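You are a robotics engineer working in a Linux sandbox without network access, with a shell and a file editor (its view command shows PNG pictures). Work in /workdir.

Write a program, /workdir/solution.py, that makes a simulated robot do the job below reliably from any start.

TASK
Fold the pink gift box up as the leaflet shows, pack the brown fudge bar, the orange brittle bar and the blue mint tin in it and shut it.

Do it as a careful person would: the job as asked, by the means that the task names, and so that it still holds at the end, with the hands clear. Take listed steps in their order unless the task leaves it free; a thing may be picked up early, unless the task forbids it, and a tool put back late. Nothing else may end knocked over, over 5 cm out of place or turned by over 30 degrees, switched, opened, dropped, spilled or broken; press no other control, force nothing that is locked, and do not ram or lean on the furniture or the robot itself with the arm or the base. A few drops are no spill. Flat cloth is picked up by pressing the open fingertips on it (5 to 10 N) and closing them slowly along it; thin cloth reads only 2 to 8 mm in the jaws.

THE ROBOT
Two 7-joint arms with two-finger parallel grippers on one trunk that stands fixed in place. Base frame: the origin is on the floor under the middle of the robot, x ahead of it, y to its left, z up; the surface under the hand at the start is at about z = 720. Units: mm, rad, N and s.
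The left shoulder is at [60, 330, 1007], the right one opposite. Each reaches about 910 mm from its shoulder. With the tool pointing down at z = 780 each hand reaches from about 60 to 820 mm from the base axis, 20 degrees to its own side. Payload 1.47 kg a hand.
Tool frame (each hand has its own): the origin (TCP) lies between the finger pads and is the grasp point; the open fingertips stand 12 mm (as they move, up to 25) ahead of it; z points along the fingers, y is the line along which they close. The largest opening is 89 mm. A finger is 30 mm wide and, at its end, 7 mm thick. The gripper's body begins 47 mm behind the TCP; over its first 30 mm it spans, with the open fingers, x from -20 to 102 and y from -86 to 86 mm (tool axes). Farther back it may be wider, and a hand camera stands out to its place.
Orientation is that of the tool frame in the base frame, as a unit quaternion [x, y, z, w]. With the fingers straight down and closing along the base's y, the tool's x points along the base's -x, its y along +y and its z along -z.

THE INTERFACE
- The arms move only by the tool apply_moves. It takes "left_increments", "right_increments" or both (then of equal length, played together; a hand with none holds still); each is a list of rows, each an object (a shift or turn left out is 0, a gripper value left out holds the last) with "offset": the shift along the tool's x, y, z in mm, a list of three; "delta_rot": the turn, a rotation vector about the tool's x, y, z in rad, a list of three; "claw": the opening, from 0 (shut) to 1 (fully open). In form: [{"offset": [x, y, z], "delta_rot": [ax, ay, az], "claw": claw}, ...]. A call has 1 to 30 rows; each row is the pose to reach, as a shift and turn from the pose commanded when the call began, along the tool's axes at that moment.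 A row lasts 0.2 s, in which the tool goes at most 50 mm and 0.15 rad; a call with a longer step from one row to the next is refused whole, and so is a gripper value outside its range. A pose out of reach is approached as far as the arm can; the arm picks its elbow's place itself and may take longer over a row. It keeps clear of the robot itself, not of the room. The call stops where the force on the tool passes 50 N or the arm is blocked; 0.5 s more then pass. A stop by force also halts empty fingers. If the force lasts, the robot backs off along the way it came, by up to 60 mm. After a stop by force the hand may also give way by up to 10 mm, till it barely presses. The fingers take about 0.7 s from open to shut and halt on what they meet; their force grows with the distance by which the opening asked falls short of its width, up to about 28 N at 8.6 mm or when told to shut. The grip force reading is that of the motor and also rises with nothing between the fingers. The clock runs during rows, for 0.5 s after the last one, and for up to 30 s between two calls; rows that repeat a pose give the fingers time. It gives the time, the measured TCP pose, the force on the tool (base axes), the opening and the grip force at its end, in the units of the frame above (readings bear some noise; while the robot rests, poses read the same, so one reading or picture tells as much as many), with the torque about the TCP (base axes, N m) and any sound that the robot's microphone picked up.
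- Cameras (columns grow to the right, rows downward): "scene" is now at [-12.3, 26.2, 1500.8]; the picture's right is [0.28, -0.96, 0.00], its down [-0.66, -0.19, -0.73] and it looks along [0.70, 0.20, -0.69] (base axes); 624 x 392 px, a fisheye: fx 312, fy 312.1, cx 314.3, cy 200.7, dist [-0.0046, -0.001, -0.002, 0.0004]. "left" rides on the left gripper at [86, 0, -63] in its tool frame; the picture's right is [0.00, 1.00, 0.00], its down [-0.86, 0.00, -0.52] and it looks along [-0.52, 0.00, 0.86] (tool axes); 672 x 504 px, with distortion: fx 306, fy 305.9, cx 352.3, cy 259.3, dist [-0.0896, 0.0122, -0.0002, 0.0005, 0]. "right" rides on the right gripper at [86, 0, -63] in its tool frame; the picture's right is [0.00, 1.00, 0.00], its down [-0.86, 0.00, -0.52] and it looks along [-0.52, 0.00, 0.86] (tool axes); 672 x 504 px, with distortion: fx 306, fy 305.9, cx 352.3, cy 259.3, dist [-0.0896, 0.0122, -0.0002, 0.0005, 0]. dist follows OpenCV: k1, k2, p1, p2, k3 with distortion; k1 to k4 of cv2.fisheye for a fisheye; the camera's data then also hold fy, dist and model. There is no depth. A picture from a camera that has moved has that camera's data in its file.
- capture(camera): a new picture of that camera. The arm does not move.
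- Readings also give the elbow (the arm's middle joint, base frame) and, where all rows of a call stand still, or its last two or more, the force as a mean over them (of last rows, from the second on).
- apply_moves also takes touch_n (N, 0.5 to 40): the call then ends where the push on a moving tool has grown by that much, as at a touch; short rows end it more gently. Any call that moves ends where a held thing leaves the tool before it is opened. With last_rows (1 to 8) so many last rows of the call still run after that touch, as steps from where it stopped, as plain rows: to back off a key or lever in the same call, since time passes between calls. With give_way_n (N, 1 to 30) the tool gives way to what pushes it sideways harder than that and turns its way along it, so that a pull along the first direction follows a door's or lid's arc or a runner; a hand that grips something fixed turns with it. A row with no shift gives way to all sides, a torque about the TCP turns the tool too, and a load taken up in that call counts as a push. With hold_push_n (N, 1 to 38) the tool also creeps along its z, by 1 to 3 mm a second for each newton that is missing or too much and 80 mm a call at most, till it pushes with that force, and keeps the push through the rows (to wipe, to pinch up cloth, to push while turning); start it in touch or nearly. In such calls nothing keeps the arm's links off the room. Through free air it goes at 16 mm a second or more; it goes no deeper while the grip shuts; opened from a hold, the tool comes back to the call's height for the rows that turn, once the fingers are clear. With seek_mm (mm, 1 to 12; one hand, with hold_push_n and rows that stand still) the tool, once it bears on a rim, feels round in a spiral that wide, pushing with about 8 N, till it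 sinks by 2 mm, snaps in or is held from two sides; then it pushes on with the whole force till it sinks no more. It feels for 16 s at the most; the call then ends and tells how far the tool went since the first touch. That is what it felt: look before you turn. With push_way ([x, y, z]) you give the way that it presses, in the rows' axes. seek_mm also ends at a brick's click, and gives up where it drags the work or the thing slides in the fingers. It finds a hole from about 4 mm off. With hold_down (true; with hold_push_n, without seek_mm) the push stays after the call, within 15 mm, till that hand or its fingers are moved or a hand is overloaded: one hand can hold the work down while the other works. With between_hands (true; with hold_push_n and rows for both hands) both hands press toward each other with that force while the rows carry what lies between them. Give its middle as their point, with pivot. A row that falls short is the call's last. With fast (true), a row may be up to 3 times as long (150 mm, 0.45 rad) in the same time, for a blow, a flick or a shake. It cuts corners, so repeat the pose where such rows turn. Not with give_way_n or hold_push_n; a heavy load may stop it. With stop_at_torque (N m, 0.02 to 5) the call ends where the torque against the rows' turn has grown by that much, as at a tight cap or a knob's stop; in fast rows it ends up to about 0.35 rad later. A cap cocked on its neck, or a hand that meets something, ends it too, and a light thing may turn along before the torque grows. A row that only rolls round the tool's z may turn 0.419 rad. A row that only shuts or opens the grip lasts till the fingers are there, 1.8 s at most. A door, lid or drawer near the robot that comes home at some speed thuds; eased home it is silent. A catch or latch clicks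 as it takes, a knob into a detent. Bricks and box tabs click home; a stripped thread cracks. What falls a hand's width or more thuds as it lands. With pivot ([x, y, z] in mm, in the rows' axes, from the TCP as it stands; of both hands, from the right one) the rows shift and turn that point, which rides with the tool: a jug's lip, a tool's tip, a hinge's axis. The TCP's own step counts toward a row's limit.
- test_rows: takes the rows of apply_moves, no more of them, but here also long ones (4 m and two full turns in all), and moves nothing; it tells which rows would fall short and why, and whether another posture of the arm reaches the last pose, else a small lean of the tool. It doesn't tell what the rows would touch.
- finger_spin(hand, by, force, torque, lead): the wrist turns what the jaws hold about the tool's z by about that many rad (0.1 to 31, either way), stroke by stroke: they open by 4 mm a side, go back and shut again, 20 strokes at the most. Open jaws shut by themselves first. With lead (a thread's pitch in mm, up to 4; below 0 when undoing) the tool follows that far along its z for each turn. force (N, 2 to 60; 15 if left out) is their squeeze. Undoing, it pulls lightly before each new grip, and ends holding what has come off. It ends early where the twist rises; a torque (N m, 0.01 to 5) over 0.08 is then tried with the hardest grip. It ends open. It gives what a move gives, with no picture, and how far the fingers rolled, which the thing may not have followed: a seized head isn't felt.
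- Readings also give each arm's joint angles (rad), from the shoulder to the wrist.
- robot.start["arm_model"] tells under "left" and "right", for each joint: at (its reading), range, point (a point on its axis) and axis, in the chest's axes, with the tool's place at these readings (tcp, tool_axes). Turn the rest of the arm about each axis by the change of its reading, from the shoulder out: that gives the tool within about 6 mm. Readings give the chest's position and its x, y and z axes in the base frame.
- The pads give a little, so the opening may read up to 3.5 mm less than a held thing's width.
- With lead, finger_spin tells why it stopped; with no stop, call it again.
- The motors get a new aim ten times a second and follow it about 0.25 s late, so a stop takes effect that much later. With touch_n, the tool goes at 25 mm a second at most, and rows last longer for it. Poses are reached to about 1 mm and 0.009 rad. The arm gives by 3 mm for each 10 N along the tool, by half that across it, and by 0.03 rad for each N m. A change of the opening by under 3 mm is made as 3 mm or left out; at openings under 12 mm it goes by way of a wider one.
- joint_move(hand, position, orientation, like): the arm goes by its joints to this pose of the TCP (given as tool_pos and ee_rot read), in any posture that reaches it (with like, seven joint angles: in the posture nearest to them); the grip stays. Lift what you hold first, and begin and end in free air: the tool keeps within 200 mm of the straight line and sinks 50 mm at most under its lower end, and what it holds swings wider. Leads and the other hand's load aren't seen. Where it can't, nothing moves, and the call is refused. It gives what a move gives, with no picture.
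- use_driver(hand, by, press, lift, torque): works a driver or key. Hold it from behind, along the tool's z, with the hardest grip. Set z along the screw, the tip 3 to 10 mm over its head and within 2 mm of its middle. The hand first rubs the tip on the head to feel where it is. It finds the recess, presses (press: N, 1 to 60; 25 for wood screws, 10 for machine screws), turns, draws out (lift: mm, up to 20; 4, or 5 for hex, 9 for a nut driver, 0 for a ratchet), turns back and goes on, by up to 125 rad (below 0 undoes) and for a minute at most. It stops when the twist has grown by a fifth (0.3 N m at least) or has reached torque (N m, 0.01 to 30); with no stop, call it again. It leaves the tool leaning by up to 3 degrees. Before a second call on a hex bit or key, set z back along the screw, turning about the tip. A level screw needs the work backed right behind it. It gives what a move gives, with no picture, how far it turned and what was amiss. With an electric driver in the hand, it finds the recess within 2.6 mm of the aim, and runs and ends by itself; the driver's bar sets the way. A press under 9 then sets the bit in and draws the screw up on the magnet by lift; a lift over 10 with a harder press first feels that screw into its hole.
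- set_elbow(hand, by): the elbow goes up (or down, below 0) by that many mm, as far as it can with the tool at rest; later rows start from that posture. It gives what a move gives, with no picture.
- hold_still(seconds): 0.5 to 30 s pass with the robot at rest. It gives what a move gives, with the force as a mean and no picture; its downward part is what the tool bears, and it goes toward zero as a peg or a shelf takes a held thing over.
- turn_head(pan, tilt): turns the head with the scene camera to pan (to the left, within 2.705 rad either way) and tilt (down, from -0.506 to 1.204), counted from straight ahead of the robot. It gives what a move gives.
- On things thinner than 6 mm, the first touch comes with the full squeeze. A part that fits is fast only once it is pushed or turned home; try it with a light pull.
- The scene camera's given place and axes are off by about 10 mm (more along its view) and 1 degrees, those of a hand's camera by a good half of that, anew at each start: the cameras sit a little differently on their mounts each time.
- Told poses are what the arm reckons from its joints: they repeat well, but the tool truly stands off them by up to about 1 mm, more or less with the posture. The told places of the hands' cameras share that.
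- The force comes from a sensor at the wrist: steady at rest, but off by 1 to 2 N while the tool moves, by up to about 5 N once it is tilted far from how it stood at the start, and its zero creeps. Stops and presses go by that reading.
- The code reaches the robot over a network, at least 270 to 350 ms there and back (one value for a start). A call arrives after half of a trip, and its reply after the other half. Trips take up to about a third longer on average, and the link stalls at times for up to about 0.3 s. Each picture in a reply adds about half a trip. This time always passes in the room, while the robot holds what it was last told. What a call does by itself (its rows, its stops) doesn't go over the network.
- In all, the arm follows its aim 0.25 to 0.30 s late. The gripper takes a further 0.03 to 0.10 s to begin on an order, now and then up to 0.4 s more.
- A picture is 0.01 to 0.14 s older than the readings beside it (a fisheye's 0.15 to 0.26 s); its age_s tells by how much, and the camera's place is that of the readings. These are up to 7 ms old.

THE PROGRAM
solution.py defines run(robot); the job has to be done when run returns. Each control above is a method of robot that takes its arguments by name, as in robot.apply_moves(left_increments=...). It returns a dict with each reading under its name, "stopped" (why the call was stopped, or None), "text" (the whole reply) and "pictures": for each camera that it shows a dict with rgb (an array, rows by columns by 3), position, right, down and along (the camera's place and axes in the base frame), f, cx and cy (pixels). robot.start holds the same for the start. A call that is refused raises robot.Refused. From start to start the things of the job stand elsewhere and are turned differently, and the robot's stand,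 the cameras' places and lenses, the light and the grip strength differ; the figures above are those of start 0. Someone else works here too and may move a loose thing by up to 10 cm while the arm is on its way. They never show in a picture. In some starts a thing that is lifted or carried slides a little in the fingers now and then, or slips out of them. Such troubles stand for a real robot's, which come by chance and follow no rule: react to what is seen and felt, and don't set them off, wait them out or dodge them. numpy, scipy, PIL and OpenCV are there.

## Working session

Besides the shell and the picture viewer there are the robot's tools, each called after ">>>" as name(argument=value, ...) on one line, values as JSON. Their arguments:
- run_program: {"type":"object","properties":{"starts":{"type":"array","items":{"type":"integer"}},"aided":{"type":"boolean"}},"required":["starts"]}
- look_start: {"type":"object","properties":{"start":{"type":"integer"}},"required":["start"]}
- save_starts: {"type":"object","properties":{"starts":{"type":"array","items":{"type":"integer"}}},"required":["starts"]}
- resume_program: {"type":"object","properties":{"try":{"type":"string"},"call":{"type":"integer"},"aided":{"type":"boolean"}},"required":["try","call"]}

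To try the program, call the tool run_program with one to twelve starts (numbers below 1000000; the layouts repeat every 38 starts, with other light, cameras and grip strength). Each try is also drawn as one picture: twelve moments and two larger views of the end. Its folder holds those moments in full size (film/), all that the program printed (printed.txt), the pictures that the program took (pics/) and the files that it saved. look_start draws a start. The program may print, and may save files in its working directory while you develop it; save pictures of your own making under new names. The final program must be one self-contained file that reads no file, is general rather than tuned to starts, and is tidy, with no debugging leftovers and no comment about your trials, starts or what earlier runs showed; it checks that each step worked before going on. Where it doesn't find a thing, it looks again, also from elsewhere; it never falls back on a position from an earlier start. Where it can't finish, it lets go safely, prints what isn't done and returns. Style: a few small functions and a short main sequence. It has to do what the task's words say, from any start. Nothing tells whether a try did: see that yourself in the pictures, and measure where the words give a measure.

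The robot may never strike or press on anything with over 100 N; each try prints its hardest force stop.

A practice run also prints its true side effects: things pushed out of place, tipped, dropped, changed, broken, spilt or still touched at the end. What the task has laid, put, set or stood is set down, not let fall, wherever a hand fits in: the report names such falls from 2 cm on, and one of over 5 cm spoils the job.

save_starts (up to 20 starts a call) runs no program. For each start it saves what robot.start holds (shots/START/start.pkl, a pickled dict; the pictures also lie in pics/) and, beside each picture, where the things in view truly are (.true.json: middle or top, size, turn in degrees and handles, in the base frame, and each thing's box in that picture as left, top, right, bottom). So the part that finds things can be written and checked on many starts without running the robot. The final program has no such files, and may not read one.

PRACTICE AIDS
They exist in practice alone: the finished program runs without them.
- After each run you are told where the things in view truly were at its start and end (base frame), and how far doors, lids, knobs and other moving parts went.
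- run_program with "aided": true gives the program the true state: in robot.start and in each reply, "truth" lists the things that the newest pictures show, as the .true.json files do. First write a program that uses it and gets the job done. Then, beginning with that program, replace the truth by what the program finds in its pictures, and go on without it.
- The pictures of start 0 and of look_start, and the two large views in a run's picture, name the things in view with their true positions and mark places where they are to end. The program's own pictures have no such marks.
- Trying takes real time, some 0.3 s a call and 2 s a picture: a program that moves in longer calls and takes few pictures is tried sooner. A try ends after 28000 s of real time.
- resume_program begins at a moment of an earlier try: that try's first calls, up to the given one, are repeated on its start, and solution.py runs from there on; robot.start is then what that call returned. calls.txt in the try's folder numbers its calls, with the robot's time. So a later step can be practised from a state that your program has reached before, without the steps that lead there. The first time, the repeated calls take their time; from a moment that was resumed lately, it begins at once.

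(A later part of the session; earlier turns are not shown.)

>>> run_program(starts=[88,89,90,91,92,93,94,95,96,97,98,99])

```text
start 88: the program ran to its end; ended at 1379 s after 621 calls; force stops 0; side effects: none; picture: runs/061_start88/film.png
truly, at the start (base frame, mm): pink gift box middle [521.0, -462.0, 721.0], turned 98.0 degrees; brown fudge bar middle [380.0, -94.0, 728.0], turned 92.0 degrees; pink gift box inside top [520.0, -463.0, 723.0], turned 98.0 degrees; orange brittle bar middle [552.0, -232.0, 728.0], turned -12.0 degrees; blue mint tin middle [753.0, -226.0, 728.0], turned -95.0 degrees; pink gift box right lid wing middle [361.0, -392.0, 721.0], turned to 0.0 degrees (shut 90.0, open 0.0); pink gift box lid flap middle [310.0, -491.0, 721.0], turned to 0.0 degrees (shut 90.0, open 0.0); pink gift box lid middle [376.0, -482.0, 721.0], turned to 0.0 degrees (shut 90.0, open 0.0); pink gift box right back ear middle [433.0, -373.0, 721.0], turned to 0.0 degrees (shut 90.0, open 0.0); pink gift box back wall middle [446.0, -473.0, 721.0], turned to 0.0 degrees (shut 90.0, open 0.0); pink gift box left lid wing middle [386.0, -573.0, 721.0], turned to 0.0 degrees (shut 90.0, open 0.0); pink gift box right side middle [508.0, -362.0, 721.0], turned to -0.0 degrees (shut 90.0, open 0.0); pink gift box left back ear middle [460.0, -572.0, 721.0], turned to 0.0 degrees (shut 90.0, open 0.0); pink gift box left side middle [535.0, -563.0, 721.0], turned to -0.0 degrees (shut 90.0, open 0.0); pink gift box right front ear middle [584.0, -352.0, 721.0], turned to -0.0 degrees (shut 90.0, open 0.0); pink gift box front wall middle [597.0, -452.0, 721.0], turned to -0.0 degrees (shut 90.0, open 0.0)
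truly, at the end (base frame, mm): pink gift box inside top [541.0, -33.0, 723.0], turned 176.0 degrees; pink gift box back wall middle [537.0, -89.0, 741.0], turned to 86.7 degrees (shut 90.0, open 0.0); pink gift box right lid wing middle [464.0, -30.0, 747.0], turned to 92.6 degrees (shut 90.0, open 0.0); pink gift box lid middle [540.0, -38.0, 761.0], turned to 92.9 degrees (shut 90.0, open 0.0); pink gift box right side middle [460.0, -25.0, 741.0], turned to 90.9 degrees (shut 90.0, open 0.0); pink gift box wall top middle [545.0, 22.0, 761.0], turned to 80.8 degrees (shut 90.0, open 0.0); pink gift box front wall middle [545.0, 26.0, 741.0], turned to 89.3 degrees (shut 90.0, open 0.0); pink gift box lid flap middle [544.0, 14.0, 746.0], turned to 86.3 degrees (shut 90.0, open 0.0); pink gift box inner wall middle [544.0, 19.0, 742.0], turned to 98.0 degrees (shut 90.0, open 0.0)
truly, parts that move: pink gift box right lid wing turns from 90 (shut) to 0 (open) degrees: 0 at the start, 0 to 156.7 on the way, 92.6 at the end; pink gift box lid flap turns from 90 (shut) to 0 (open) degrees: 0 at the start, 0 to 115.8 on the way, 86.3 at the end; pink gift box lid turns from 90 (shut) to 0 (open) degrees: 0 at the start, 0 to 92.9 on the way, 92.9 at the end; pink gift box right back ear turns from 90 (shut) to 0 (open) degrees: 0 at the start, -75 to 156.9 on the way, 89.3 at the end; pink gift box back wall turns from 90 (shut) to 0 (open) degrees: 0 at the start, -0.5 to 91 on the way, 86.7 at the end; pink gift box left lid wing turns from 90 (shut) to 0 (open) degrees: 0 at the start, 0 to 162.9 on the way, 96.4 at the end; pink gift box right side turns from 90 (shut) to 0 (open) degrees: -0 at the start, -0 to 159.3 on the way, 90.9 at the end; pink gift box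 left back ear turns from 90 (shut) to 0 (open) degrees: 0 at the start, -76.6 to 151 on the way, 89.3 at the end
The box is folded, packed and shut.

start 89: the program ran to its end; ended at 1110 s after 523 calls; force stops 0; side effects: none; picture: runs/061_start89/film.png
truly, at the start (base frame, mm): pink gift box middle [606.0, -169.0, 721.0], turned 168.0 degrees; brown fudge bar middle [419.0, 103.0, 728.0], turned 79.0 degrees; pink gift box inside top [606.0, -170.0, 723.0], turned 168.0 degrees; orange brittle bar middle [397.0, -97.0, 728.0], turned 143.0 degrees; blue mint tin middle [750.0, -332.0, 728.0], turned 137.0 degrees; pink gift box right back ear middle [492.0, -222.0, 721.0], turned to 0.0 degrees (shut 90.0, open 0.0); pink gift box right lid wing middle [486.0, -296.0, 721.0], turned to 0.0 degrees (shut 90.0, open 0.0); pink gift box right side middle [507.0, -148.0, 721.0], turned to -0.0 degrees (shut 90.0, open 0.0); pink gift box right front ear middle [524.0, -72.0, 721.0], turned to -0.0 degrees (shut 90.0, open 0.0); pink gift box lid middle [576.0, -313.0, 721.0], turned to 0.0 degrees (shut 90.0, open 0.0); pink gift box back wall middle [590.0, -243.0, 721.0], turned to 0.0 degrees (shut 90.0, open 0.0); pink gift box lid flap middle [562.0, -378.0, 721.0], turned to 0.0 degrees (shut 90.0, open 0.0); pink gift box front wall middle [622.0, -94.0, 721.0], turned to -0.0 degrees (shut 90.0, open 0.0); pink gift box inner wall middle [632.0, -50.0, 721.0], turned to 0.0 degrees (shut 90.0, open 0.0); pink gift box wall top middle [627.0, -72.0, 721.0], turned to -0.0 degrees (shut 90.0, open 0.0); pink gift box left lid wing middle [664.0, -334.0, 721.0], turned to 0.0 degrees (shut 90.0, open 0.0)
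truly, at the end (base frame, mm): pink gift box inside top [556.0, -35.0, 723.0], turned 175.0 degrees; pink gift box back wall middle [551.0, -91.0, 741.0], turned to 86.7 degrees (shut 90.0, open 0.0); pink gift box right lid wing middle [480.0, -31.0, 747.0], turned to 92.6 degrees (shut 90.0, open 0.0); pink gift box right side middle [475.0, -26.0, 741.0], turned to 90.9 degrees (shut 90.0, open 0.0); pink gift box lid middle [555.0, -40.0, 761.0], turned to 92.9 degrees (shut 90.0, open 0.0); pink gift box wall top middle [560.0, 20.0, 761.0], turned to 80.8 degrees (shut 90.0, open 0.0); pink gift box front wall middle [561.0, 24.0, 741.0], turned to 89.3 degrees (shut 90.0, open 0.0); pink gift box lid flap middle [560.0, 12.0, 746.0], turned to 86.2 degrees (shut 90.0, open 0.0); pink gift box inner wall middle [560.0, 17.0, 742.0], turned to 98.1 degrees (shut 90.0, open 0.0)
truly, parts that move: pink gift box right back ear turns from 90 (shut) to 0 (open) degrees: 0 at the start, -75.2 to 154.4 on the way, 89.3 at the end; pink gift box right lid wing turns from 90 (shut) to 0 (open) degrees: 0 at the start, 0 to 156.7 on the way, 92.6 at the end; pink gift box right side turns from 90 (shut) to 0 (open) degrees: -0 at the start, -0 to 159.4 on the way, 90.9 at the end; pink gift box right front ear turns from 90 (shut) to 0 (open) degrees: -0 at the start, -75.3 to 153.5 on the way, 89.5 at the end; pink gift box lid turns from 90 (shut) to 0 (open) degrees: 0 at the start, 0 to 92.9 on the way, 92.9 at the end; pink gift box back wall turns from 90 (shut) to 0 (open) degrees: 0 at the start, -0.3 to 91 on the way, 86.7 at the end; pink gift box lid flap turns from 90 (shut) to 0 (open) degrees: 0 at the start, 0 to 114.3 on the way, 86.2 at the end; pink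 gift box front wall turns from 90 (shut) to 0 (open) degrees: -0 at the start, -0 to 90.8 on the way, 89.3 at the end
The box is folded, packed and shut.

start 90: the program ran to its end; ended at 1062 s after 487 calls; force stops 0; side effects: none; picture: runs/061_start90/film.png
truly, at the start (base frame, mm): pink gift box middle [628.0, -44.0, 721.0], turned -10.0 degrees; brown fudge bar middle [498.0, 121.0, 728.0], turned -98.0 degrees; pink gift box inside top [629.0, -42.0, 723.0], turned -10.0 degrees; orange brittle bar middle [398.0, -178.0, 728.0], turned -155.0 degrees; blue mint tin middle [829.0, -191.0, 728.0], turned 130.0 degrees; pink gift box left lid wing middle [566.0, 120.0, 721.0], turned to 0.0 degrees (shut 90.0, open 0.0); pink gift box left back ear middle [543.0, 49.0, 721.0], turned to 0.0 degrees (shut 90.0, open 0.0); pink gift box left side middle [529.0, -26.0, 721.0], turned to -0.0 degrees (shut 90.0, open 0.0); pink gift box left front ear middle [515.0, -102.0, 721.0], turned to -0.0 degrees (shut 90.0, open 0.0); pink gift box lid middle [655.0, 101.0, 721.0], turned to 0.0 degrees (shut 90.0, open 0.0); pink gift box inner wall middle [606.0, -164.0, 721.0], turned to 0.0 degrees (shut 90.0, open 0.0); pink gift box lid flap middle [667.0, 166.0, 721.0], turned to 0.0 degrees (shut 90.0, open 0.0); pink gift box back wall middle [642.0, 31.0, 721.0], turned to 0.0 degrees (shut 90.0, open 0.0); pink gift box wall top middle [610.0, -141.0, 721.0], turned to -0.0 degrees (shut 90.0, open 0.0); pink gift box front wall middle [615.0, -119.0, 721.0], turned to -0.0 degrees (shut 90.0, open 0.0); pink gift box right lid wing middle [745.0, 87.0, 721.0], turned to 0.0 degrees (shut 90.0, open 0.0)
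truly, at the end (base frame, mm): pink gift box back wall middle [526.0, 81.0, 741.0], turned to 86.7 degrees (shut 90.0, open 0.0); pink gift box left lid wing middle [450.0, 28.0, 747.0], turned to 93.3 degrees (shut 90.0, open 0.0); pink gift box lid middle [526.0, 31.0, 761.0], turned to 92.3 degrees (shut 90.0, open 0.0); pink gift box wall top middle [526.0, -30.0, 761.0], turned to 80.8 degrees (shut 90.0, open 0.0); pink gift box left side middle [445.0, 24.0, 741.0], turned to 90.9 degrees (shut 90.0, open 0.0); pink gift box front wall middle [526.0, -33.0, 741.0], turned to 89.3 degrees (shut 90.0, open 0.0); pink gift box lid flap middle [526.0, -22.0, 747.0], turned to 86.7 degrees (shut 90.0, open 0.0); pink gift box inner wall middle [526.0, -26.0, 742.0], turned to 98.0 degrees (shut 90.0, open 0.0)
truly, parts that move: pink gift box left lid wing turns from 90 (shut) to 0 (open) degrees: 0 at the start, 0 to 157.9 on the way, 93.3 at the end; pink gift box left back ear turns from 90 (shut) to 0 (open) degrees: 0 at the start, -72 to 153.5 on the way, 89.3 at the end; pink gift box left side turns from 90 (shut) to 0 (open) degrees: -0 at the start, -0 to 158.4 on the way, 90.9 at the end; pink gift box left front ear turns from 90 (shut) to 0 (open) degrees: -0 at the start, -72 to 155.1 on the way, 89.5 at the end; pink gift box lid turns from 90 (shut) to 0 (open) degrees: 0 at the start, 0 to 92.3 on the way, 92.3 at the end; pink gift box inner wall turns from 90 (shut) to 0 (open) degrees: 0 at the start, 0 to 108.5 on the way, 98 at the end; pink gift box lid flap turns from 90 (shut) to 0 (open) degrees: 0 at the start, 0 to 114.8 on the way, 86.7 at the end; pink gift box back wall turns from 90 (shut) to 0 (open) degrees: 0 at the start, -0.4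 to 91 on the way, 86.7 at the end
Trying again to lay the blank ready: the fudge bar is not under the hand
The box is folded, packed and shut.

start 91: the program ran to its end; ended at 1038 s after 473 calls; force stops 0; side effects: none; picture: runs/061_start91/film.png
truly, at the start (base frame, mm): pink gift box middle [565.0, -152.0, 721.0], turned 176.0 degrees; brown fudge bar middle [388.0, -27.0, 728.0], turned 60.0 degrees; pink gift box inside top [565.0, -154.0, 723.0], turned 176.0 degrees; orange brittle bar middle [344.0, -222.0, 728.0], turned -148.0 degrees; blue mint tin middle [742.0, -363.0, 728.0], turned -96.0 degrees; pink gift box lid flap middle [548.0, -365.0, 721.0], turned to 0.0 degrees (shut 90.0, open 0.0); pink gift box right lid wing middle [462.0, -294.0, 721.0], turned to 0.0 degrees (shut 90.0, open 0.0); pink gift box lid middle [553.0, -299.0, 721.0], turned to 0.0 degrees (shut 90.0, open 0.0); pink gift box right front ear middle [470.0, -67.0, 722.0], turned to -0.0 degrees (shut 90.0, open 0.0); pink gift box right back ear middle [458.0, -220.0, 721.0], turned to 0.0 degrees (shut 90.0, open 0.0); pink gift box left lid wing middle [644.0, -308.0, 721.0], turned to 0.0 degrees (shut 90.0, open 0.0); pink gift box back wall middle [559.0, -228.0, 721.0], turned to 0.0 degrees (shut 90.0, open 0.0); pink gift box inner wall middle [574.0, -31.0, 721.0], turned to 0.0 degrees (shut 90.0, open 0.0); pink gift box right side middle [464.0, -144.0, 721.0], turned to -0.0 degrees (shut 90.0, open 0.0); pink gift box wall top middle [573.0, -53.0, 721.0], turned to -0.0 degrees (shut 90.0, open 0.0); pink gift box front wall middle [571.0, -76.0, 721.0], turned to -0.0 degrees (shut 90.0, open 0.0)
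truly, at the end (base frame, mm): pink gift box inside top [549.0, -30.0, 723.0], turned 175.0 degrees; pink gift box back wall middle [544.0, -86.0, 741.0], turned to 86.7 degrees (shut 90.0, open 0.0); pink gift box right lid wing middle [473.0, -26.0, 747.0], turned to 93.3 degrees (shut 90.0, open 0.0); pink gift box lid middle [549.0, -35.0, 761.0], turned to 92.9 degrees (shut 90.0, open 0.0); pink gift box right side middle [469.0, -21.0, 741.0], turned to 90.9 degrees (shut 90.0, open 0.0); pink gift box wall top middle [554.0, 25.0, 761.0], turned to 80.8 degrees (shut 90.0, open 0.0); pink gift box front wall middle [554.0, 29.0, 741.0], turned to 89.3 degrees (shut 90.0, open 0.0); pink gift box lid flap middle [553.0, 17.0, 746.0], turned to 86.3 degrees (shut 90.0, open 0.0); pink gift box inner wall middle [554.0, 22.0, 742.0], turned to 98.0 degrees (shut 90.0, open 0.0)
truly, parts that move: pink gift box lid flap turns from 90 (shut) to 0 (open) degrees: 0 at the start, 0 to 114.9 on the way, 86.3 at the end; pink gift box right lid wing turns from 90 (shut) to 0 (open) degrees: 0 at the start, 0 to 158.6 on the way, 93.3 at the end; pink gift box lid turns from 90 (shut) to 0 (open) degrees: 0 at the start, 0 to 92.9 on the way, 92.9 at the end; pink gift box right front ear turns from 90 (shut) to 0 (open) degrees: -0 at the start, -74.9 to 153.6 on the way, 89.5 at the end; pink gift box right back ear turns from 90 (shut) to 0 (open) degrees: 0 at the start, -74.8 to 155 on the way, 89.3 at the end; pink gift box left lid wing turns from 90 (shut) to 0 (open) degrees: 0 at the start, 0 to 169.6 on the way, 100.1 at the end; pink gift box back wall turns from 90 (shut) to 0 (open) degrees: 0 at the start, -0.4 to 91 on the way, 86.7 at the end; pink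 gift box inner wall turns from 90 (shut) to 0 (open) degrees: 0 at the start, 0 to 108.6 on the way, 98 at the end
The box is folded, packed and shut.

start 92: the program ran to its end; ended at 1138 s after 539 calls; force stops 0; side effects: none; picture: runs/061_start92/film.png
truly, at the start (base frame, mm): pink gift box middle [594.0, -157.0, 721.0], turned -43.0 degrees; brown fudge bar middle [364.0, -71.0, 728.0], turned 168.0 degrees; pink gift box inside top [595.0, -156.0, 723.0], turned -43.0 degrees; orange brittle bar middle [464.0, -336.0, 728.0], turned -144.0 degrees; blue mint tin middle [838.0, -364.0, 728.0], turned 149.0 degrees; pink gift box inner wall middle [510.0, -245.0, 721.0], turned to 0.0 degrees (shut 90.0, open 0.0); pink gift box wall top middle [526.0, -229.0, 721.0], turned to -0.0 degrees (shut 90.0, open 0.0); pink gift box right front ear middle [614.0, -282.0, 721.0], turned to -0.0 degrees (shut 90.0, open 0.0); pink gift box front wall middle [542.0, -212.0, 721.0], turned to -0.0 degrees (shut 90.0, open 0.0); pink gift box left front ear middle [467.0, -144.0, 721.0], turned to -0.0 degrees (shut 90.0, open 0.0); pink gift box right side middle [668.0, -226.0, 721.0], turned to -0.0 degrees (shut 90.0, open 0.0); pink gift box left side middle [520.0, -87.0, 721.0], turned to -0.0 degrees (shut 90.0, open 0.0); pink gift box left back ear middle [573.0, -33.0, 721.0], turned to 0.0 degrees (shut 90.0, open 0.0); pink gift box left lid wing middle [631.0, 14.0, 721.0], turned to 0.0 degrees (shut 90.0, open 0.0); pink gift box right back ear middle [719.0, -171.0, 721.0], turned to 0.0 degrees (shut 90.0, open 0.0); pink gift box back wall middle [646.0, -101.0, 721.0], turned to 0.0 degrees (shut 90.0, open 0.0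)
truly, at the end (base frame, mm): pink gift box inside top [521.0, -38.0, 723.0], turned 4.0 degrees; pink gift box wall top middle [525.0, -93.0, 761.0], turned to 80.8 degrees (shut 90.0, open 0.0); pink gift box front wall middle [525.0, -96.0, 741.0], turned to 89.3 degrees (shut 90.0, open 0.0); pink gift box inner wall middle [525.0, -89.0, 742.0], turned to 98.0 degrees (shut 90.0, open 0.0); pink gift box lid flap middle [524.0, -85.0, 742.0], turned to 84.6 degrees (shut 90.0, open 0.0); pink gift box left side middle [440.0, -45.0, 741.0], turned to 90.9 degrees (shut 90.0, open 0.0); pink gift box left lid wing middle [445.0, -40.0, 745.0], turned to 94.4 degrees (shut 90.0, open 0.0); pink gift box lid middle [521.0, -33.0, 759.0], turned to 94.8 degrees (shut 90.0, open 0.0); pink gift box back wall middle [517.0, 18.0, 741.0], turned to 86.9 degrees (shut 90.0, open 0.0); pink gift box right side middle [602.0, -34.0, 741.0], turned to 90.9 degrees (shut 90.0, open 0.0)
truly, parts that move: pink gift box inner wall turns from 90 (shut) to 0 (open) degrees: 0 at the start, 0 to 107.9 on the way, 98 at the end; pink gift box wall top turns from 90 (shut) to 0 (open) degrees: -0 at the start, -0 to 98.6 on the way, 80.8 at the end; pink gift box right front ear turns from 90 (shut) to 0 (open) degrees: -0 at the start, -77.5 to 153.9 on the way, 89.5 at the end; pink gift box front wall turns from 90 (shut) to 0 (open) degrees: -0 at the start, -0 to 90.8 on the way, 89.3 at the end; pink gift box left front ear turns from 90 (shut) to 0 (open) degrees: -0 at the start, -72.5 to 155.2 on the way, 89.5 at the end; pink gift box right side turns from 90 (shut) to 0 (open) degrees: -0 at the start, -0 to 160.1 on the way, 90.9 at the end; pink gift box left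 side turns from 90 (shut) to 0 (open) degrees: -0 at the start, -0 to 158.5 on the way, 90.9 at the end; pink gift box left back ear turns from 90 (shut) to 0 (open) degrees: 0 at the start, -72.4 to 153.8 on the way, 89.3 at the end
The box is folded, packed and shut.

start 93: the program ran to its end; ended at 1078 s after 500 calls; force stops 0; side effects: none; picture: runs/061_start93/film.png
truly, at the start (base frame, mm): pink gift box middle [515.0, -160.0, 721.0], turned -152.0 degrees; brown fudge bar middle [375.0, 29.0, 728.0], turned 23.0 degrees; pink gift box inside top [516.0, -162.0, 723.0], turned -152.0 degrees; orange brittle bar middle [329.0, -216.0, 728.0], turned -104.0 degrees; blue mint tin middle [803.0, -321.0, 728.0], turned -122.0 degrees; pink gift box inner wall middle [457.0, -53.0, 721.0], turned to 0.0 degrees (shut 90.0, open 0.0); pink gift box wall top middle [468.0, -73.0, 721.0], turned to -0.0 degrees (shut 90.0, open 0.0); pink gift box front wall middle [479.0, -93.0, 721.0], turned to -0.0 degrees (shut 90.0, open 0.0); pink gift box left front ear middle [567.0, -44.0, 722.0], turned to -0.0 degrees (shut 90.0, open 0.0); pink gift box right front ear middle [389.0, -140.0, 722.0], turned to -0.0 degrees (shut 90.0, open 0.0); pink gift box left side middle [604.0, -112.0, 721.0], turned to -0.0 degrees (shut 90.0, open 0.0); pink gift box right back ear middle [462.0, -275.0, 721.0], turned to 0.0 degrees (shut 90.0, open 0.0); pink gift box right lid wing middle [506.0, -335.0, 721.0], turned to 0.0 degrees (shut 90.0, open 0.0); pink gift box right side middle [426.0, -209.0, 721.0], turned to -0.0 degrees (shut 90.0, open 0.0); pink gift box back wall middle [551.0, -228.0, 721.0], turned to 0.0 degrees (shut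 90.0, open 0.0); pink gift box lid middle [585.0, -290.0, 721.0], turned to 0.0 degrees (shut 90.0, open 0.0)
truly, at the end (base frame, mm): pink gift box inside top [542.0, -39.0, 723.0], turned 179.0 degrees; pink gift box back wall middle [540.0, -95.0, 741.0], turned to 86.7 degrees (shut 90.0, open 0.0); pink gift box right lid wing middle [466.0, -40.0, 747.0], turned to 94.2 degrees (shut 90.0, open 0.0); pink gift box lid middle [542.0, -44.0, 761.0], turned to 92.7 degrees (shut 90.0, open 0.0); pink gift box right side middle [460.0, -35.0, 741.0], turned to 90.7 degrees (shut 90.0, open 0.0); pink gift box wall top middle [543.0, 16.0, 761.0], turned to 80.8 degrees (shut 90.0, open 0.0); pink gift box front wall middle [543.0, 20.0, 741.0], turned to 89.3 degrees (shut 90.0, open 0.0); pink gift box lid flap middle [543.0, 8.0, 746.0], turned to 86.5 degrees (shut 90.0, open 0.0); pink gift box inner wall middle [543.0, 13.0, 742.0], turned to 98.0 degrees (shut 90.0, open 0.0)
truly, parts that move: pink gift box inner wall turns from 90 (shut) to 0 (open) degrees: 0 at the start, 0 to 107.3 on the way, 98 at the end; pink gift box wall top turns from 90 (shut) to 0 (open) degrees: -0 at the start, -0 to 98.6 on the way, 80.8 at the end; pink gift box front wall turns from 90 (shut) to 0 (open) degrees: -0 at the start, -0 to 90.8 on the way, 89.3 at the end; pink gift box left front ear turns from 90 (shut) to 0 (open) degrees: -0 at the start, -77.1 to 152.7 on the way, 89.5 at the end; pink gift box right front ear turns from 90 (shut) to 0 (open) degrees: -0 at the start, -71.8 to 155.9 on the way, 89.5 at the end; pink gift box left side turns from 90 (shut) to 0 (open) degrees: -0 at the start, -0 to 160 on the way, 90.1 at the end; pink gift box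 right back ear turns from 90 (shut) to 0 (open) degrees: 0 at the start, -71.7 to 154.7 on the way, 89.3 at the end; pink gift box right lid wing turns from 90 (shut) to 0 (open) degrees: 0 at the start, 0 to 158.8 on the way, 94.2 at the end
The box is folded, packed and shut.

start 94: the program ran to its end; ended at 1181 s after 555 calls; force stops 0; side effects: none; picture: runs/061_start94/film.png
truly, at the start (base frame, mm): pink gift box middle [589.0, -183.0, 721.0], turned -63.0 degrees; brown fudge bar middle [343.0, -92.0, 728.0], turned -174.0 degrees; pink gift box inside top [590.0, -182.0, 723.0], turned -63.0 degrees; orange brittle bar middle [349.0, -293.0, 728.0], turned 157.0 degrees; blue mint tin middle [812.0, -408.0, 728.0], turned 35.0 degrees; pink gift box left side middle [543.0, -93.0, 721.0], turned to -0.0 degrees (shut 90.0, open 0.0); pink gift box left front ear middle [474.0, -129.0, 721.0], turned to -0.0 degrees (shut 90.0, open 0.0); pink gift box left back ear middle [610.0, -59.0, 721.0], turned to 0.0 degrees (shut 90.0, open 0.0); pink gift box left lid wing middle [680.0, -34.0, 721.0], turned to 0.0 degrees (shut 90.0, open 0.0); pink gift box front wall middle [521.0, -218.0, 721.0], turned to -0.0 degrees (shut 90.0, open 0.0); pink gift box inner wall middle [480.0, -239.0, 721.0], turned to 0.0 degrees (shut 90.0, open 0.0); pink gift box right front ear middle [566.0, -308.0, 721.0], turned to -0.0 degrees (shut 90.0, open 0.0); pink gift box back wall middle [657.0, -149.0, 721.0], turned to 0.0 degrees (shut 90.0, open 0.0); pink gift box wall top middle [500.0, -228.0, 721.0], turned to -0.0 degrees (shut 90.0, open 0.0); pink gift box lid middle [720.0, -116.0, 721.0], turned to 0.0 degrees (shut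 90.0, open 0.0); pink gift box right side middle [635.0, -273.0, 721.0], turned to -0.0 degrees (shut 90.0, open 0.0)
truly, at the end (base frame, mm): pink gift box inside top [544.0, -24.0, 723.0], turned -179.0 degrees; pink gift box back wall middle [545.0, -80.0, 741.0], turned to 86.6 degrees (shut 90.0, open 0.0); pink gift box right lid wing middle [468.0, -28.0, 748.0], turned to 94.9 degrees (shut 90.0, open 0.0); pink gift box wall top middle [543.0, 32.0, 761.0], turned to 80.8 degrees (shut 90.0, open 0.0); pink gift box right side middle [463.0, -24.0, 741.0], turned to 90.8 degrees (shut 90.0, open 0.0); pink gift box lid middle [544.0, -29.0, 762.0], turned to 92.2 degrees (shut 90.0, open 0.0); pink gift box front wall middle [543.0, 35.0, 741.0], turned to 89.3 degrees (shut 90.0, open 0.0); pink gift box lid flap middle [543.0, 23.0, 747.0], turned to 86.9 degrees (shut 90.0, open 0.0); pink gift box inner wall middle [543.0, 28.0, 742.0], turned to 98.0 degrees (shut 90.0, open 0.0)
truly, parts that move: pink gift box left side turns from 90 (shut) to 0 (open) degrees: -0 at the start, -0 to 159.9 on the way, 90.6 at the end; pink gift box left front ear turns from 90 (shut) to 0 (open) degrees: -0 at the start, -76.9 to 155.4 on the way, 89.5 at the end; pink gift box left back ear turns from 90 (shut) to 0 (open) degrees: 0 at the start, -76.8 to 151.3 on the way, 89.3 at the end; pink gift box left lid wing turns from 90 (shut) to 0 (open) degrees: 0 at the start, 0 to 167.5 on the way, 98.5 at the end; pink gift box front wall turns from 90 (shut) to 0 (open) degrees: -0 at the start, -0 to 90.8 on the way, 89.3 at the end; pink gift box inner wall turns from 90 (shut) to 0 (open) degrees: 0 at the start, 0 to 108.3 on the way, 98 at the end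; pink gift box right front ear turns from 90 (shut) to 0 (open) degrees: -0 at the start, -72.9 to 153.9 on the way, 89.5 at the end; pink gift box back wall turns from 90 (shut) to 0 (open) degrees: 0 at the start, -0.3 to 91.1 on the way, 86.6 at the end
The box is folded, packed and shut.

start 95: the program ran to its end; ended at 1336 s after 622 calls; force stops 0; side effects: none; picture: runs/061_start95/film.png
truly, at the start (base frame, mm): pink gift box middle [536.0, -222.0, 721.0], turned 102.0 degrees; brown fudge bar middle [444.0, -30.0, 728.0], turned 102.0 degrees; pink gift box inside top [534.0, -222.0, 723.0], turned 102.0 degrees; orange brittle bar middle [338.0, -106.0, 728.0], turned -96.0 degrees; blue mint tin middle [850.0, -127.0, 728.0], turned -87.0 degrees; pink gift box lid flap middle [327.0, -268.0, 721.0], turned to 0.0 degrees (shut 90.0, open 0.0); pink gift box lid middle [392.0, -254.0, 721.0], turned to 0.0 degrees (shut 90.0, open 0.0); pink gift box right lid wing middle [370.0, -165.0, 721.0], turned to 0.0 degrees (shut 90.0, open 0.0); pink gift box left lid wing middle [409.0, -343.0, 721.0], turned to 0.0 degrees (shut 90.0, open 0.0); pink gift box right side middle [514.0, -123.0, 721.0], turned to -0.0 degrees (shut 90.0, open 0.0); pink gift box back wall middle [461.0, -238.0, 721.0], turned to 0.0 degrees (shut 90.0, open 0.0); pink gift box right back ear middle [440.0, -140.0, 721.0], turned to 0.0 degrees (shut 90.0, open 0.0); pink gift box right front ear middle [590.0, -107.0, 721.0], turned to -0.0 degrees (shut 90.0, open 0.0); pink gift box left back ear middle [484.0, -337.0, 721.0], turned to 0.0 degrees (shut 90.0, open 0.0); pink gift box left side middle [557.0, -321.0, 721.0], turned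 to -0.0 degrees (shut 90.0, open 0.0); pink gift box front wall middle [610.0, -206.0, 721.0], turned to -0.0 degrees (shut 90.0, open 0.0)
truly, at the end (base frame, mm): pink gift box inside top [536.0, -30.0, 723.0], turned 179.0 degrees; pink gift box back wall middle [536.0, -86.0, 741.0], turned to 86.8 degrees (shut 90.0, open 0.0); pink gift box right lid wing middle [460.0, -32.0, 746.0], turned to 93.2 degrees (shut 90.0, open 0.0); pink gift box lid middle [536.0, -35.0, 760.0], turned to 93.5 degrees (shut 90.0, open 0.0); pink gift box right side middle [455.0, -27.0, 741.0], turned to 90.8 degrees (shut 90.0, open 0.0); pink gift box wall top middle [537.0, 25.0, 761.0], turned to 80.8 degrees (shut 90.0, open 0.0); pink gift box front wall middle [537.0, 29.0, 741.0], turned to 89.3 degrees (shut 90.0, open 0.0); pink gift box inner wall middle [537.0, 22.0, 742.0], turned to 98.1 degrees (shut 90.0, open 0.0); pink gift box lid flap middle [537.0, 17.0, 745.0], turned to 85.8 degrees (shut 90.0, open 0.0)
truly, parts that move: pink gift box lid flap turns from 90 (shut) to 0 (open) degrees: 0 at the start, 0 to 114.6 on the way, 85.8 at the end; pink gift box lid turns from 90 (shut) to 0 (open) degrees: 0 at the start, 0 to 93.5 on the way, 93.5 at the end; pink gift box right lid wing turns from 90 (shut) to 0 (open) degrees: 0 at the start, 0 to 157.7 on the way, 93.2 at the end; pink gift box left lid wing turns from 90 (shut) to 0 (open) degrees: 0 at the start, 0 to 168.3 on the way, 99.3 at the end; pink gift box right side turns from 90 (shut) to 0 (open) degrees: -0 at the start, -0 to 158.7 on the way, 90.8 at the end; pink gift box back wall turns from 90 (shut) to 0 (open) degrees: 0 at the start, -0.3 to 91.1 on the way, 86.8 at the end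; pink gift box right back ear turns from 90 (shut) to 0 (open) degrees: 0 at the start, -72.8 to 154.9 on the way, 89.3 at the end; pink gift box right front ear turns from 90 (shut) to 0 (open) degrees: -0 at the start, -72.9 to 153.2 on the way, 89.5 at the end
The box is folded, packed and shut.

start 96: the program ran to its end; ended at 1395 s after 659 calls; force stops 0; side effects: none; picture: runs/061_start96/film.png
truly, at the start (base frame, mm): pink gift box middle [545.0, -60.0, 721.0], turned -74.0 degrees; brown fudge bar middle [330.0, -61.0, 728.0], turned 132.0 degrees; pink gift box inside top [547.0, -59.0, 723.0], turned -74.0 degrees; orange brittle bar middle [364.0, -164.0, 728.0], turned 152.0 degrees; blue mint tin middle [537.0, -293.0, 728.0], turned 22.0 degrees; pink gift box left back ear middle [589.0, 58.0, 721.0], turned to 0.0 degrees (shut 90.0, open 0.0); pink gift box left side middle [517.0, 38.0, 721.0], turned to -0.0 degrees (shut 90.0, open 0.0); pink gift box back wall middle [618.0, -38.0, 721.0], turned to 0.0 degrees (shut 90.0, open 0.0); pink gift box left lid wing middle [663.0, 70.0, 721.0], turned to 0.0 degrees (shut 90.0, open 0.0); pink gift box left front ear middle [443.0, 16.0, 721.0], turned to -0.0 degrees (shut 90.0, open 0.0); pink gift box lid middle [687.0, -18.0, 721.0], turned to 0.0 degrees (shut 90.0, open 0.0); pink gift box front wall middle [472.0, -81.0, 721.0], turned to -0.0 degrees (shut 90.0, open 0.0); pink gift box wall top middle [450.0, -87.0, 721.0], turned to -0.0 degrees (shut 90.0, open 0.0); pink gift box inner wall middle [428.0, -94.0, 721.0], turned to 0.0 degrees (shut 90.0, open 0.0); pink gift box right back ear middle [646.0, -135.0, 721.0], turned to 0.0 degrees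 (shut 90.0, open 0.0); pink gift box right side middle [574.0, -157.0, 721.0], turned to -0.0 degrees (shut 90.0, open 0.0)
truly, at the end (base frame, mm): pink gift box middle [536.0, 22.0, 721.0], turned -2.0 degrees; brown fudge bar middle [585.0, 21.0, 731.0], turned -96.0 degrees; pink gift box inside top [536.0, 24.0, 723.0], turned -2.0 degrees; orange brittle bar middle [487.0, 29.0, 731.0], turned 89.0 degrees; blue mint tin middle [540.0, 23.0, 731.0], turned 20.0 degrees; pink gift box lid flap middle [541.0, 168.0, 838.0], turned to 55.5 degrees (shut 90.0, open 0.0); pink gift box left lid wing middle [464.0, 136.0, 793.0], turned to 94.1 degrees (shut 90.0, open 0.0); pink gift box lid middle [541.0, 143.0, 782.0], turned to 24.9 degrees (shut 90.0, open 0.0); pink gift box right lid wing middle [615.0, 130.0, 793.0], turned to 99.6 degrees (shut 90.0, open 0.0); pink gift box left back ear middle [479.0, 79.0, 741.0], turned to 86.6 degrees (shut 90.0, open 0.0); pink gift box back wall middle [539.0, 96.0, 731.0], turned to 29.3 degrees (shut 90.0, open 0.0); pink gift box wall top middle [534.0, -32.0, 761.0], turned to 80.7 degrees (shut 90.0, open 0.0); pink gift box left side middle [455.0, 25.0, 741.0], turned to 90.8 degrees (shut 90.0, open 0.0); pink gift box front wall middle [534.0, -35.0, 741.0], turned to 89.3 degrees (shut 90.0, open 0.0); pink gift box inner wall middle [534.0, -28.0, 742.0], turned to 98.1 degrees (shut 90.0, open 0.0); pink gift box right back ear middle [597.0, 75.0, 741.0], turned to 85.1 degrees (shut 90.0, open 0.0)
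truly, parts that move: pink gift box left back ear turns from 90 (shut) to 0 (open) degrees: 0 at the start, -72.8 to 155.6 on the way, 86.6 at the end; pink gift box left side turns from 90 (shut) to 0 (open) degrees: -0 at the start, -0 to 158.7 on the way, 90.8 at the end; pink gift box back wall turns from 90 (shut) to 0 (open) degrees: 0 at the start, -0.3 to 61 on the way, 29.3 at the end; pink gift box left lid wing turns from 90 (shut) to 0 (open) degrees: 0 at the start, 0 to 159.3 on the way, 94.1 at the end; pink gift box left front ear turns from 90 (shut) to 0 (open) degrees: -0 at the start, -72.9 to 154.5 on the way, 89.5 at the end; pink gift box lid turns from 90 (shut) to 0 (open) degrees: 0 at the start, 0 to 52.4 on the way, 24.9 at the end; pink gift box front wall turns from 90 (shut) to 0 (open) degrees: -0 at the start, -0 to 90.8 on the way, 89.3 at the end; pink gift box wall top turns from 90 (shut) to 0 (open) degrees: -0 at the start, -0 to 98.6 on the way, 80.7 at the end
Trying again to pack the fudge bar: the fingers have no room beside the fudge bar
Trying again to pack the fudge bar: the fingers have no room beside the fudge bar
Trying again to pack the fudge bar: the fingers have no room beside the fudge bar
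Trying again to pack the fudge bar: the fingers have no room beside the fudge bar
Trying again to pack the fudge bar: the fingers have no room beside the fudge bar
Trying again to pack the fudge bar: the fingers have no room beside the fudge bar
Trying again to pack the fudge bar: the fingers have no room beside the fudge bar
Trying again to pack the fudge bar: the fingers have no room beside the fudge bar
Trying again to pack the fudge bar: the fingers have no room beside the fudge bar
Trying again to pack the fudge bar: the fingers have no room beside the fudge bar
Stopped: could not pack the fudge bar. Not done: pack the sweets; shut the box.

start 97: the program ran to its end; ended at 1027 s after 477 calls; force stops 0; side effects: none; picture: runs/061_start97/film.png
truly, at the start (base frame, mm): pink gift box middle [594.0, -158.0, 722.0], turned -115.0 degrees; brown fudge bar middle [262.0, 70.0, 728.0], turned 83.0 degrees; pink gift box inside top [596.0, -159.0, 724.0], turned -115.0 degrees; orange brittle bar middle [290.0, -163.0, 728.0], turned 80.0 degrees; blue mint tin middle [630.0, -381.0, 728.0], turned 168.0 degrees; pink gift box left front ear middle [567.0, -34.0, 722.0], turned to -0.0 degrees (shut 90.0, open 0.0); pink gift box right front ear middle [481.0, -217.0, 722.0], turned to 0.1 degrees (shut 90.0, open 0.0); pink gift box inner wall middle [484.0, -106.0, 722.0], turned to 0.0 degrees (shut 90.0, open 0.0); pink gift box right side middle [551.0, -250.0, 722.0], turned to 0.0 degrees (shut 90.0, open 0.0); pink gift box wall top middle [504.0, -116.0, 722.0], turned to 0.0 degrees (shut 90.0, open 0.0); pink gift box front wall middle [525.0, -126.0, 722.0], turned to -0.0 degrees (shut 90.0, open 0.0); pink gift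 box left side middle [637.0, -67.0, 723.0], turned to -0.0 degrees (shut 90.0, open 0.0); pink gift box right back ear middle [619.0, -282.0, 722.0], turned to -0.0 degrees (shut 90.0, open 0.0); pink gift box left back ear middle [705.0, -100.0, 723.0], turned to -0.0 degrees (shut 90.0, open 0.0); pink gift box back wall middle [663.0, -191.0, 722.0], turned to 0.1 degrees (shut 90.0, open 0.0); pink gift box right lid wing middle [690.0, -305.0, 722.0], turned to -0.0 degrees (shut 90.0, open 0.0)
truly, at the end (base frame, mm): pink gift box inside top [539.0, -26.0, 723.0], turned -178.0 degrees; pink gift box back wall middle [541.0, -82.0, 741.0], turned to 86.7 degrees (shut 90.0, open 0.0); pink gift box right lid wing middle [464.0, -31.0, 747.0], turned to 94.9 degrees (shut 90.0, open 0.0); pink gift box right side middle [458.0, -27.0, 741.0], turned to 90.8 degrees (shut 90.0, open 0.0); pink gift box lid middle [539.0, -32.0, 761.0], turned to 93.1 degrees (shut 90.0, open 0.0); pink gift box wall top middle [538.0, 29.0, 761.0], turned to 80.8 degrees (shut 90.0, open 0.0); pink gift box front wall middle [538.0, 32.0, 741.0], turned to 89.3 degrees (shut 90.0, open 0.0); pink gift box inner wall middle [538.0, 25.0, 742.0], turned to 98.0 degrees (shut 90.0, open 0.0); pink gift box lid flap middle [538.0, 21.0, 746.0], turned to 86.1 degrees (shut 90.0, open 0.0)
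truly, parts that move: pink gift box left front ear turns from 90 (shut) to 0 (open) degrees: -0 at the start, -77.4 to 153.5 on the way, 89.5 at the end; pink gift box right front ear turns from 90 (shut) to 0 (open) degrees: 0.1 at the start, -73.3 to 152.9 on the way, 89.5 at the end; pink gift box inner wall turns from 90 (shut) to 0 (open) degrees: 0 at the start, 0 to 108.6 on the way, 98 at the end; pink gift box right side turns from 90 (shut) to 0 (open) degrees: 0 at the start, 0 to 158.8 on the way, 90.8 at the end; pink gift box wall top turns from 90 (shut) to 0 (open) degrees: 0 at the start, 0 to 98.6 on the way, 80.8 at the end; pink gift box front wall turns from 90 (shut) to 0 (open) degrees: -0 at the start, -0 to 90.8 on the way, 89.3 at the end; pink gift box left side turns from 90 (shut) to 0 (open) degrees: -0 at the start, -0 to 160.1 on the way, 90.5 at the end; pink gift box right back ear turns from 90 (shut) to 0 (open) degrees: -0 at the start, -73.3 to 155.4 on the way, 89.3 at the end
The box is folded, packed and shut.

start 98: the program ran to its end; ended at 1209 s after 567 calls; force stops 0; side effects: none; picture: runs/061_start98/film.png
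truly, at the start (base frame, mm): pink gift box middle [618.0, -228.0, 721.0], turned -36.0 degrees; brown fudge bar middle [482.0, 109.0, 728.0], turned -54.0 degrees; pink gift box inside top [619.0, -227.0, 723.0], turned -36.0 degrees; orange brittle bar middle [417.0, -52.0, 728.0], turned 126.0 degrees; blue mint tin middle [768.0, -396.0, 728.0], turned -120.0 degrees; pink gift box left back ear middle [581.0, -108.0, 721.0], turned to 0.0 degrees (shut 90.0, open 0.0); pink gift box left lid wing middle [633.0, -53.0, 721.0], turned to 0.0 degrees (shut 90.0, open 0.0); pink gift box left side middle [536.0, -168.0, 721.0], turned to -0.0 degrees (shut 90.0, open 0.0); pink gift box inner wall middle [547.0, -326.0, 721.0], turned to 0.0 degrees (shut 90.0, open 0.0); pink gift box left front ear middle [491.0, -231.0, 721.0], turned to -0.0 degrees (shut 90.0, open 0.0); pink gift box wall top middle [560.0, -308.0, 721.0], turned to -0.0 degrees (shut 90.0, open 0.0); pink gift box front wall middle [574.0, -290.0, 721.0], turned to -0.0 degrees (shut 90.0, open 0.0); pink gift box lid middle [705.0, -109.0, 721.0], turned to 0.0 degrees (shut 90.0, open 0.0); pink gift box back wall middle [663.0, -166.0, 721.0], turned to 0.0 degrees (shut 90.0, open 0.0); pink gift box lid flap middle [744.0, -55.0, 721.0], turned to 0.0 degrees (shut 90.0, open 0.0); pink gift box right front ear middle [655.0, -350.0, 721.0], turned to -0.0 degrees (shut 90.0, open 0.0)
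truly, at the end (base frame, mm): pink gift box inside top [532.0, -17.0, 723.0], turned 4.0 degrees; pink gift box wall top middle [536.0, -72.0, 761.0], turned to 80.8 degrees (shut 90.0, open 0.0); pink gift box front wall middle [536.0, -75.0, 741.0], turned to 89.3 degrees (shut 90.0, open 0.0); pink gift box lid flap middle [535.0, -64.0, 747.0], turned to 86.6 degrees (shut 90.0, open 0.0); pink gift box inner wall middle [535.0, -68.0, 742.0], turned to 98.0 degrees (shut 90.0, open 0.0); pink gift box left lid wing middle [456.0, -19.0, 747.0], turned to 95.4 degrees (shut 90.0, open 0.0); pink gift box left side middle [451.0, -24.0, 741.0], turned to 90.8 degrees (shut 90.0, open 0.0); pink gift box back wall middle [529.0, 39.0, 741.0], turned to 86.7 degrees (shut 90.0, open 0.0); pink gift box lid middle [532.0, -11.0, 761.0], turned to 92.4 degrees (shut 90.0, open 0.0)
truly, parts that move: pink gift box left back ear turns from 90 (shut) to 0 (open) degrees: 0 at the start, -71.6 to 155.8 on the way, 89.3 at the end; pink gift box left lid wing turns from 90 (shut) to 0 (open) degrees: 0 at the start, 0 to 161 on the way, 95.4 at the end; pink gift box left side turns from 90 (shut) to 0 (open) degrees: -0 at the start, -0 to 158.3 on the way, 90.8 at the end; pink gift box inner wall turns from 90 (shut) to 0 (open) degrees: 0 at the start, 0 to 108.4 on the way, 98 at the end; pink gift box left front ear turns from 90 (shut) to 0 (open) degrees: -0 at the start, -71.6 to 154.3 on the way, 89.5 at the end; pink gift box wall top turns from 90 (shut) to 0 (open) degrees: -0 at the start, -0 to 98.6 on the way, 80.8 at the end; pink gift box front wall turns from 90 (shut) to 0 (open) degrees: -0 at the start, -0 to 90.8 on the way, 89.3 at the end;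 pink gift box lid turns from 90 (shut) to 0 (open) degrees: 0 at the start, 0 to 92.4 on the way, 92.4 at the end
The box is folded, packed and shut.

start 99: the program ran to its end; ended at 1143 s after 514 calls; force stops 0; side effects: none; picture: runs/061_start99/film.png
truly, at the start (base frame, mm): pink gift box middle [507.0, -195.0, 721.0], turned -45.0 degrees; brown fudge bar middle [425.0, 52.0, 728.0], turned -169.0 degrees; pink gift box inside top [508.0, -193.0, 723.0], turned -45.0 degrees; orange brittle bar middle [296.0, -8.0, 728.0], turned 98.0 degrees; blue mint tin middle [695.0, -443.0, 728.0], turned -31.0 degrees; pink gift box inner wall middle [420.0, -281.0, 721.0], turned to 0.0 degrees (shut 90.0, open 0.0); pink gift box wall top middle [436.0, -265.0, 721.0], turned to -0.0 degrees (shut 90.0, open 0.0); pink gift box front wall middle [453.0, -248.0, 721.0], turned to -0.0 degrees (shut 90.0, open 0.0); pink gift box right front ear middle [523.0, -321.0, 721.0], turned to -0.0 degrees (shut 90.0, open 0.0); pink gift box left front ear middle [380.0, -178.0, 721.0], turned to -0.0 degrees (shut 90.0, open 0.0); pink gift box left lid wing middle [548.0, -24.0, 721.0], turned to 0.0 degrees (shut 90.0, open 0.0); pink gift box left back ear middle [489.0, -70.0, 721.0], turned to 0.0 degrees (shut 90.0, open 0.0); pink gift box right side middle [578.0, -266.0, 721.0], turned to -0.0 degrees (shut 90.0, open 0.0); pink gift box left side middle [435.0, -123.0, 721.0], turned to -0.0 degrees (shut 90.0, open 0.0); pink gift box lid middle [611.0, -91.0, 721.0], turned to 0.0 degrees (shut 90.0, open 0.0); pink gift box back wall middle [561.0, -141.0, 721.0], turned to 0.0 degrees (shut 90.0, open 0.0)
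truly, at the end (base frame, mm): pink gift box inside top [528.0, -15.0, 723.0], turned 4.0 degrees; pink gift box wall top middle [532.0, -70.0, 761.0], turned to 80.8 degrees (shut 90.0, open 0.0); pink gift box front wall middle [532.0, -73.0, 741.0], turned to 89.3 degrees (shut 90.0, open 0.0); pink gift box lid flap middle [531.0, -62.0, 745.0], turned to 86.0 degrees (shut 90.0, open 0.0); pink gift box inner wall middle [532.0, -66.0, 742.0], turned to 98.0 degrees (shut 90.0, open 0.0); pink gift box left lid wing middle [452.0, -17.0, 746.0], turned to 92.8 degrees (shut 90.0, open 0.0); pink gift box left side middle [447.0, -22.0, 741.0], turned to 90.7 degrees (shut 90.0, open 0.0); pink gift box back wall middle [524.0, 41.0, 741.0], turned to 86.7 degrees (shut 90.0, open 0.0); pink gift box lid middle [528.0, -10.0, 760.0], turned to 93.2 degrees (shut 90.0, open 0.0)
truly, parts that move: pink gift box inner wall turns from 90 (shut) to 0 (open) degrees: 0 at the start, 0 to 108.8 on the way, 98 at the end; pink gift box wall top turns from 90 (shut) to 0 (open) degrees: -0 at the start, -0 to 98.6 on the way, 80.8 at the end; pink gift box front wall turns from 90 (shut) to 0 (open) degrees: -0 at the start, -0 to 90.8 on the way, 89.3 at the end; pink gift box right front ear turns from 90 (shut) to 0 (open) degrees: -0 at the start, -77 to 153.6 on the way, 89.5 at the end; pink gift box left front ear turns from 90 (shut) to 0 (open) degrees: -0 at the start, -75.1 to 157.1 on the way, 89.5 at the end; pink gift box left lid wing turns from 90 (shut) to 0 (open) degrees: 0 at the start, 0 to 157 on the way, 92.8 at the end; pink gift box left back ear turns from 90 (shut) to 0 (open) degrees: 0 at the start, -75.1 to 153.4 on the way, 89.3 at the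 end; pink gift box right side turns from 90 (shut) to 0 (open) degrees: -0 at the start, -0 to 159.9 on the way, 90.8 at the end
The box is folded, packed and shut.
```

```bash
cd /workdir && ls runs/061_start96 && grep -n "" runs/061_start96/calls.txt | sed -n '420,560p' | cut -c1-110 | awk 'NR%1==0' | head -150
```

```text
calls.txt
film
film.png
pics
printed.txt
solution.py
420:420 923.6 s joint_move
421:421 925.6 s apply_moves
422:422 929.9 s apply_moves
423:423 932.7 s apply_moves
424:424 934.6 s apply_moves
425:425 935.6 s joint_move
426:426 937.7 s apply_moves
427:427 938.0 s capture
428:428 938.4 s capture
429:429 938.9 s capture
430:430 941.7 s joint_move
431:431 943.0 s turn_head
432:432 943.3 s capture
433:433 943.7 s capture
434:434 944.2 s capture
435:435 949.0 s joint_move
436:436 950.9 s apply_moves
437:437 951.1 s capture
438:438 952.6 s apply_moves
439:439 957.4 s apply_moves
440:440 957.7 s capture
441:441 959.9 s apply_moves
442:442 961.1 s apply_moves
443:443 962.6 s joint_move
444:444 965.0 s joint_move
445:445 965.2 s capture
446:446 967.7 s apply_moves
447:447 972.8 s apply_moves
448:448 974.4 s apply_moves
449:449 976.4 s apply_moves
450:450 979.2 s joint_move
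451:451 981.0 s apply_moves
452:452 981.3 s capture
453:453 981.8 s capture
454:454 982.2 s capture
455:455 985.0 s joint_move
456:456 990.5 s joint_move
457:457 992.3 s apply_moves
458:458 992.6 s capture
459:459 994.2 s apply_moves
460:460 996.8 s apply_moves
461:461 998.2 s apply_moves
462:462 998.5 s capture
463:463 1000.1 s apply_moves
464:464 1002.7 s apply_moves
465:465 1004.7 s apply_moves
466:466 1007.0 s joint_move
467:467 1008.9 s apply_moves
468:468 1012.7 s apply_moves
469:469 1014.4 s apply_moves
470:470 1018.5 s joint_move
471:471 1020.8 s joint_move
472:472 1022.2 s apply_moves
473:473 1022.5 s capture
474:474 1022.9 s capture
475:475 1023.4 s capture
476:476 1026.2 s joint_move
477:477 1031.7 s joint_move
478:478 1033.6 s apply_moves
479:479 1033.8 s capture
480:480 1035.5 s apply_moves
481:481 1038.0 s apply_moves
482:482 1039.4 s apply_moves
483:483 1039.7 s capture
484:484 1041.5 s apply_moves
485:485 1044.0 s apply_moves
486:486 1046.2 s apply_moves
487:487 1048.5 s joint_move
488:488 1050.4 s apply_moves
489:489 1054.2 s apply_moves
490:490 1055.9 s apply_moves
491:491 1060.0 s joint_move
492:492 1062.2 s joint_move
493:493 1063.7 s apply_moves
494:494 1064.0 s capture
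495:495 1064.4 s capture
496:496 1064.9 s capture
497:497 1067.7 s joint_move
498:498 1073.2 s joint_move
499:499 1075.0 s apply_moves
500:500 1075.3 s capture
501:501 1076.9 s apply_moves
502:502 1079.4 s apply_moves
503:503 1080.8 s apply_moves
504:504 1081.1 s capture
505:505 1082.7 s apply_moves
506:506 1085.4 s apply_moves
507:507 1087.6 s apply_moves
508:508 1089.9 s joint_move
509:509 1091.7 s apply_moves
510:510 1095.4 s apply_moves
511:511 1097.1 s apply_moves
512:512 1101.2 s joint_move
513:513 1103.3 s joint_move
514:514 1104.7 s apply_moves
515:515 1105.0 s capture
516:516 1105.5 s capture
517:517 1105.9 s capture
518:518 1108.8 s joint_move
519:519 1114.2 s joint_move
520:520 1116.1 s apply_moves
521:521 1116.4 s capture
522:522 1118.0 s apply_moves
523:523 1120.5 s apply_moves
524:524 1121.9 s apply_moves
525:525 1122.2 s capture
526:526 1123.8 s apply_moves
527:527 1126.5 s apply_moves
528:528 1128.5 s apply_moves
529:529 1130.8 s joint_move
530:530 1132.6 s apply_moves
531:531 1136.4 s apply_moves
532:532 1138.1 s apply_moves
533:533 1142.2 s joint_move
534:534 1144.3 s joint_move
535:535 1145.7 s apply_moves
536:536 1146.0 s capture
537:537 1146.5 s capture
538:538 1146.9 s capture
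539:539 1150.5 s joint_move
540:540 1156.0 s joint_move
541:541 1157.8 s apply_moves
542:542 1158.1 s capture
543:543 1159.7 s apply_moves
544:544 1162.2 s apply_moves
545:545 1163.6 s apply_moves
546:546 1163.9 s capture
547:547 1165.5 s apply_moves
548:548 1168.3 s apply_moves
549:549 1170.3 s apply_moves
550:550 1172.6 s joint_move
551:551 1174.5 s apply_moves
552:552 1178.4 s apply_moves
553:553 1180.0 s apply_moves
554:554 1184.2 s joint_move
555:555 1187.0 s joint_move
556:556 1189.3 s apply_moves
557:557 1189.6 s capture
558:558 1190.0 s capture
559:559 1190.5 s capture
560:560 1193.5 s joint_move
```

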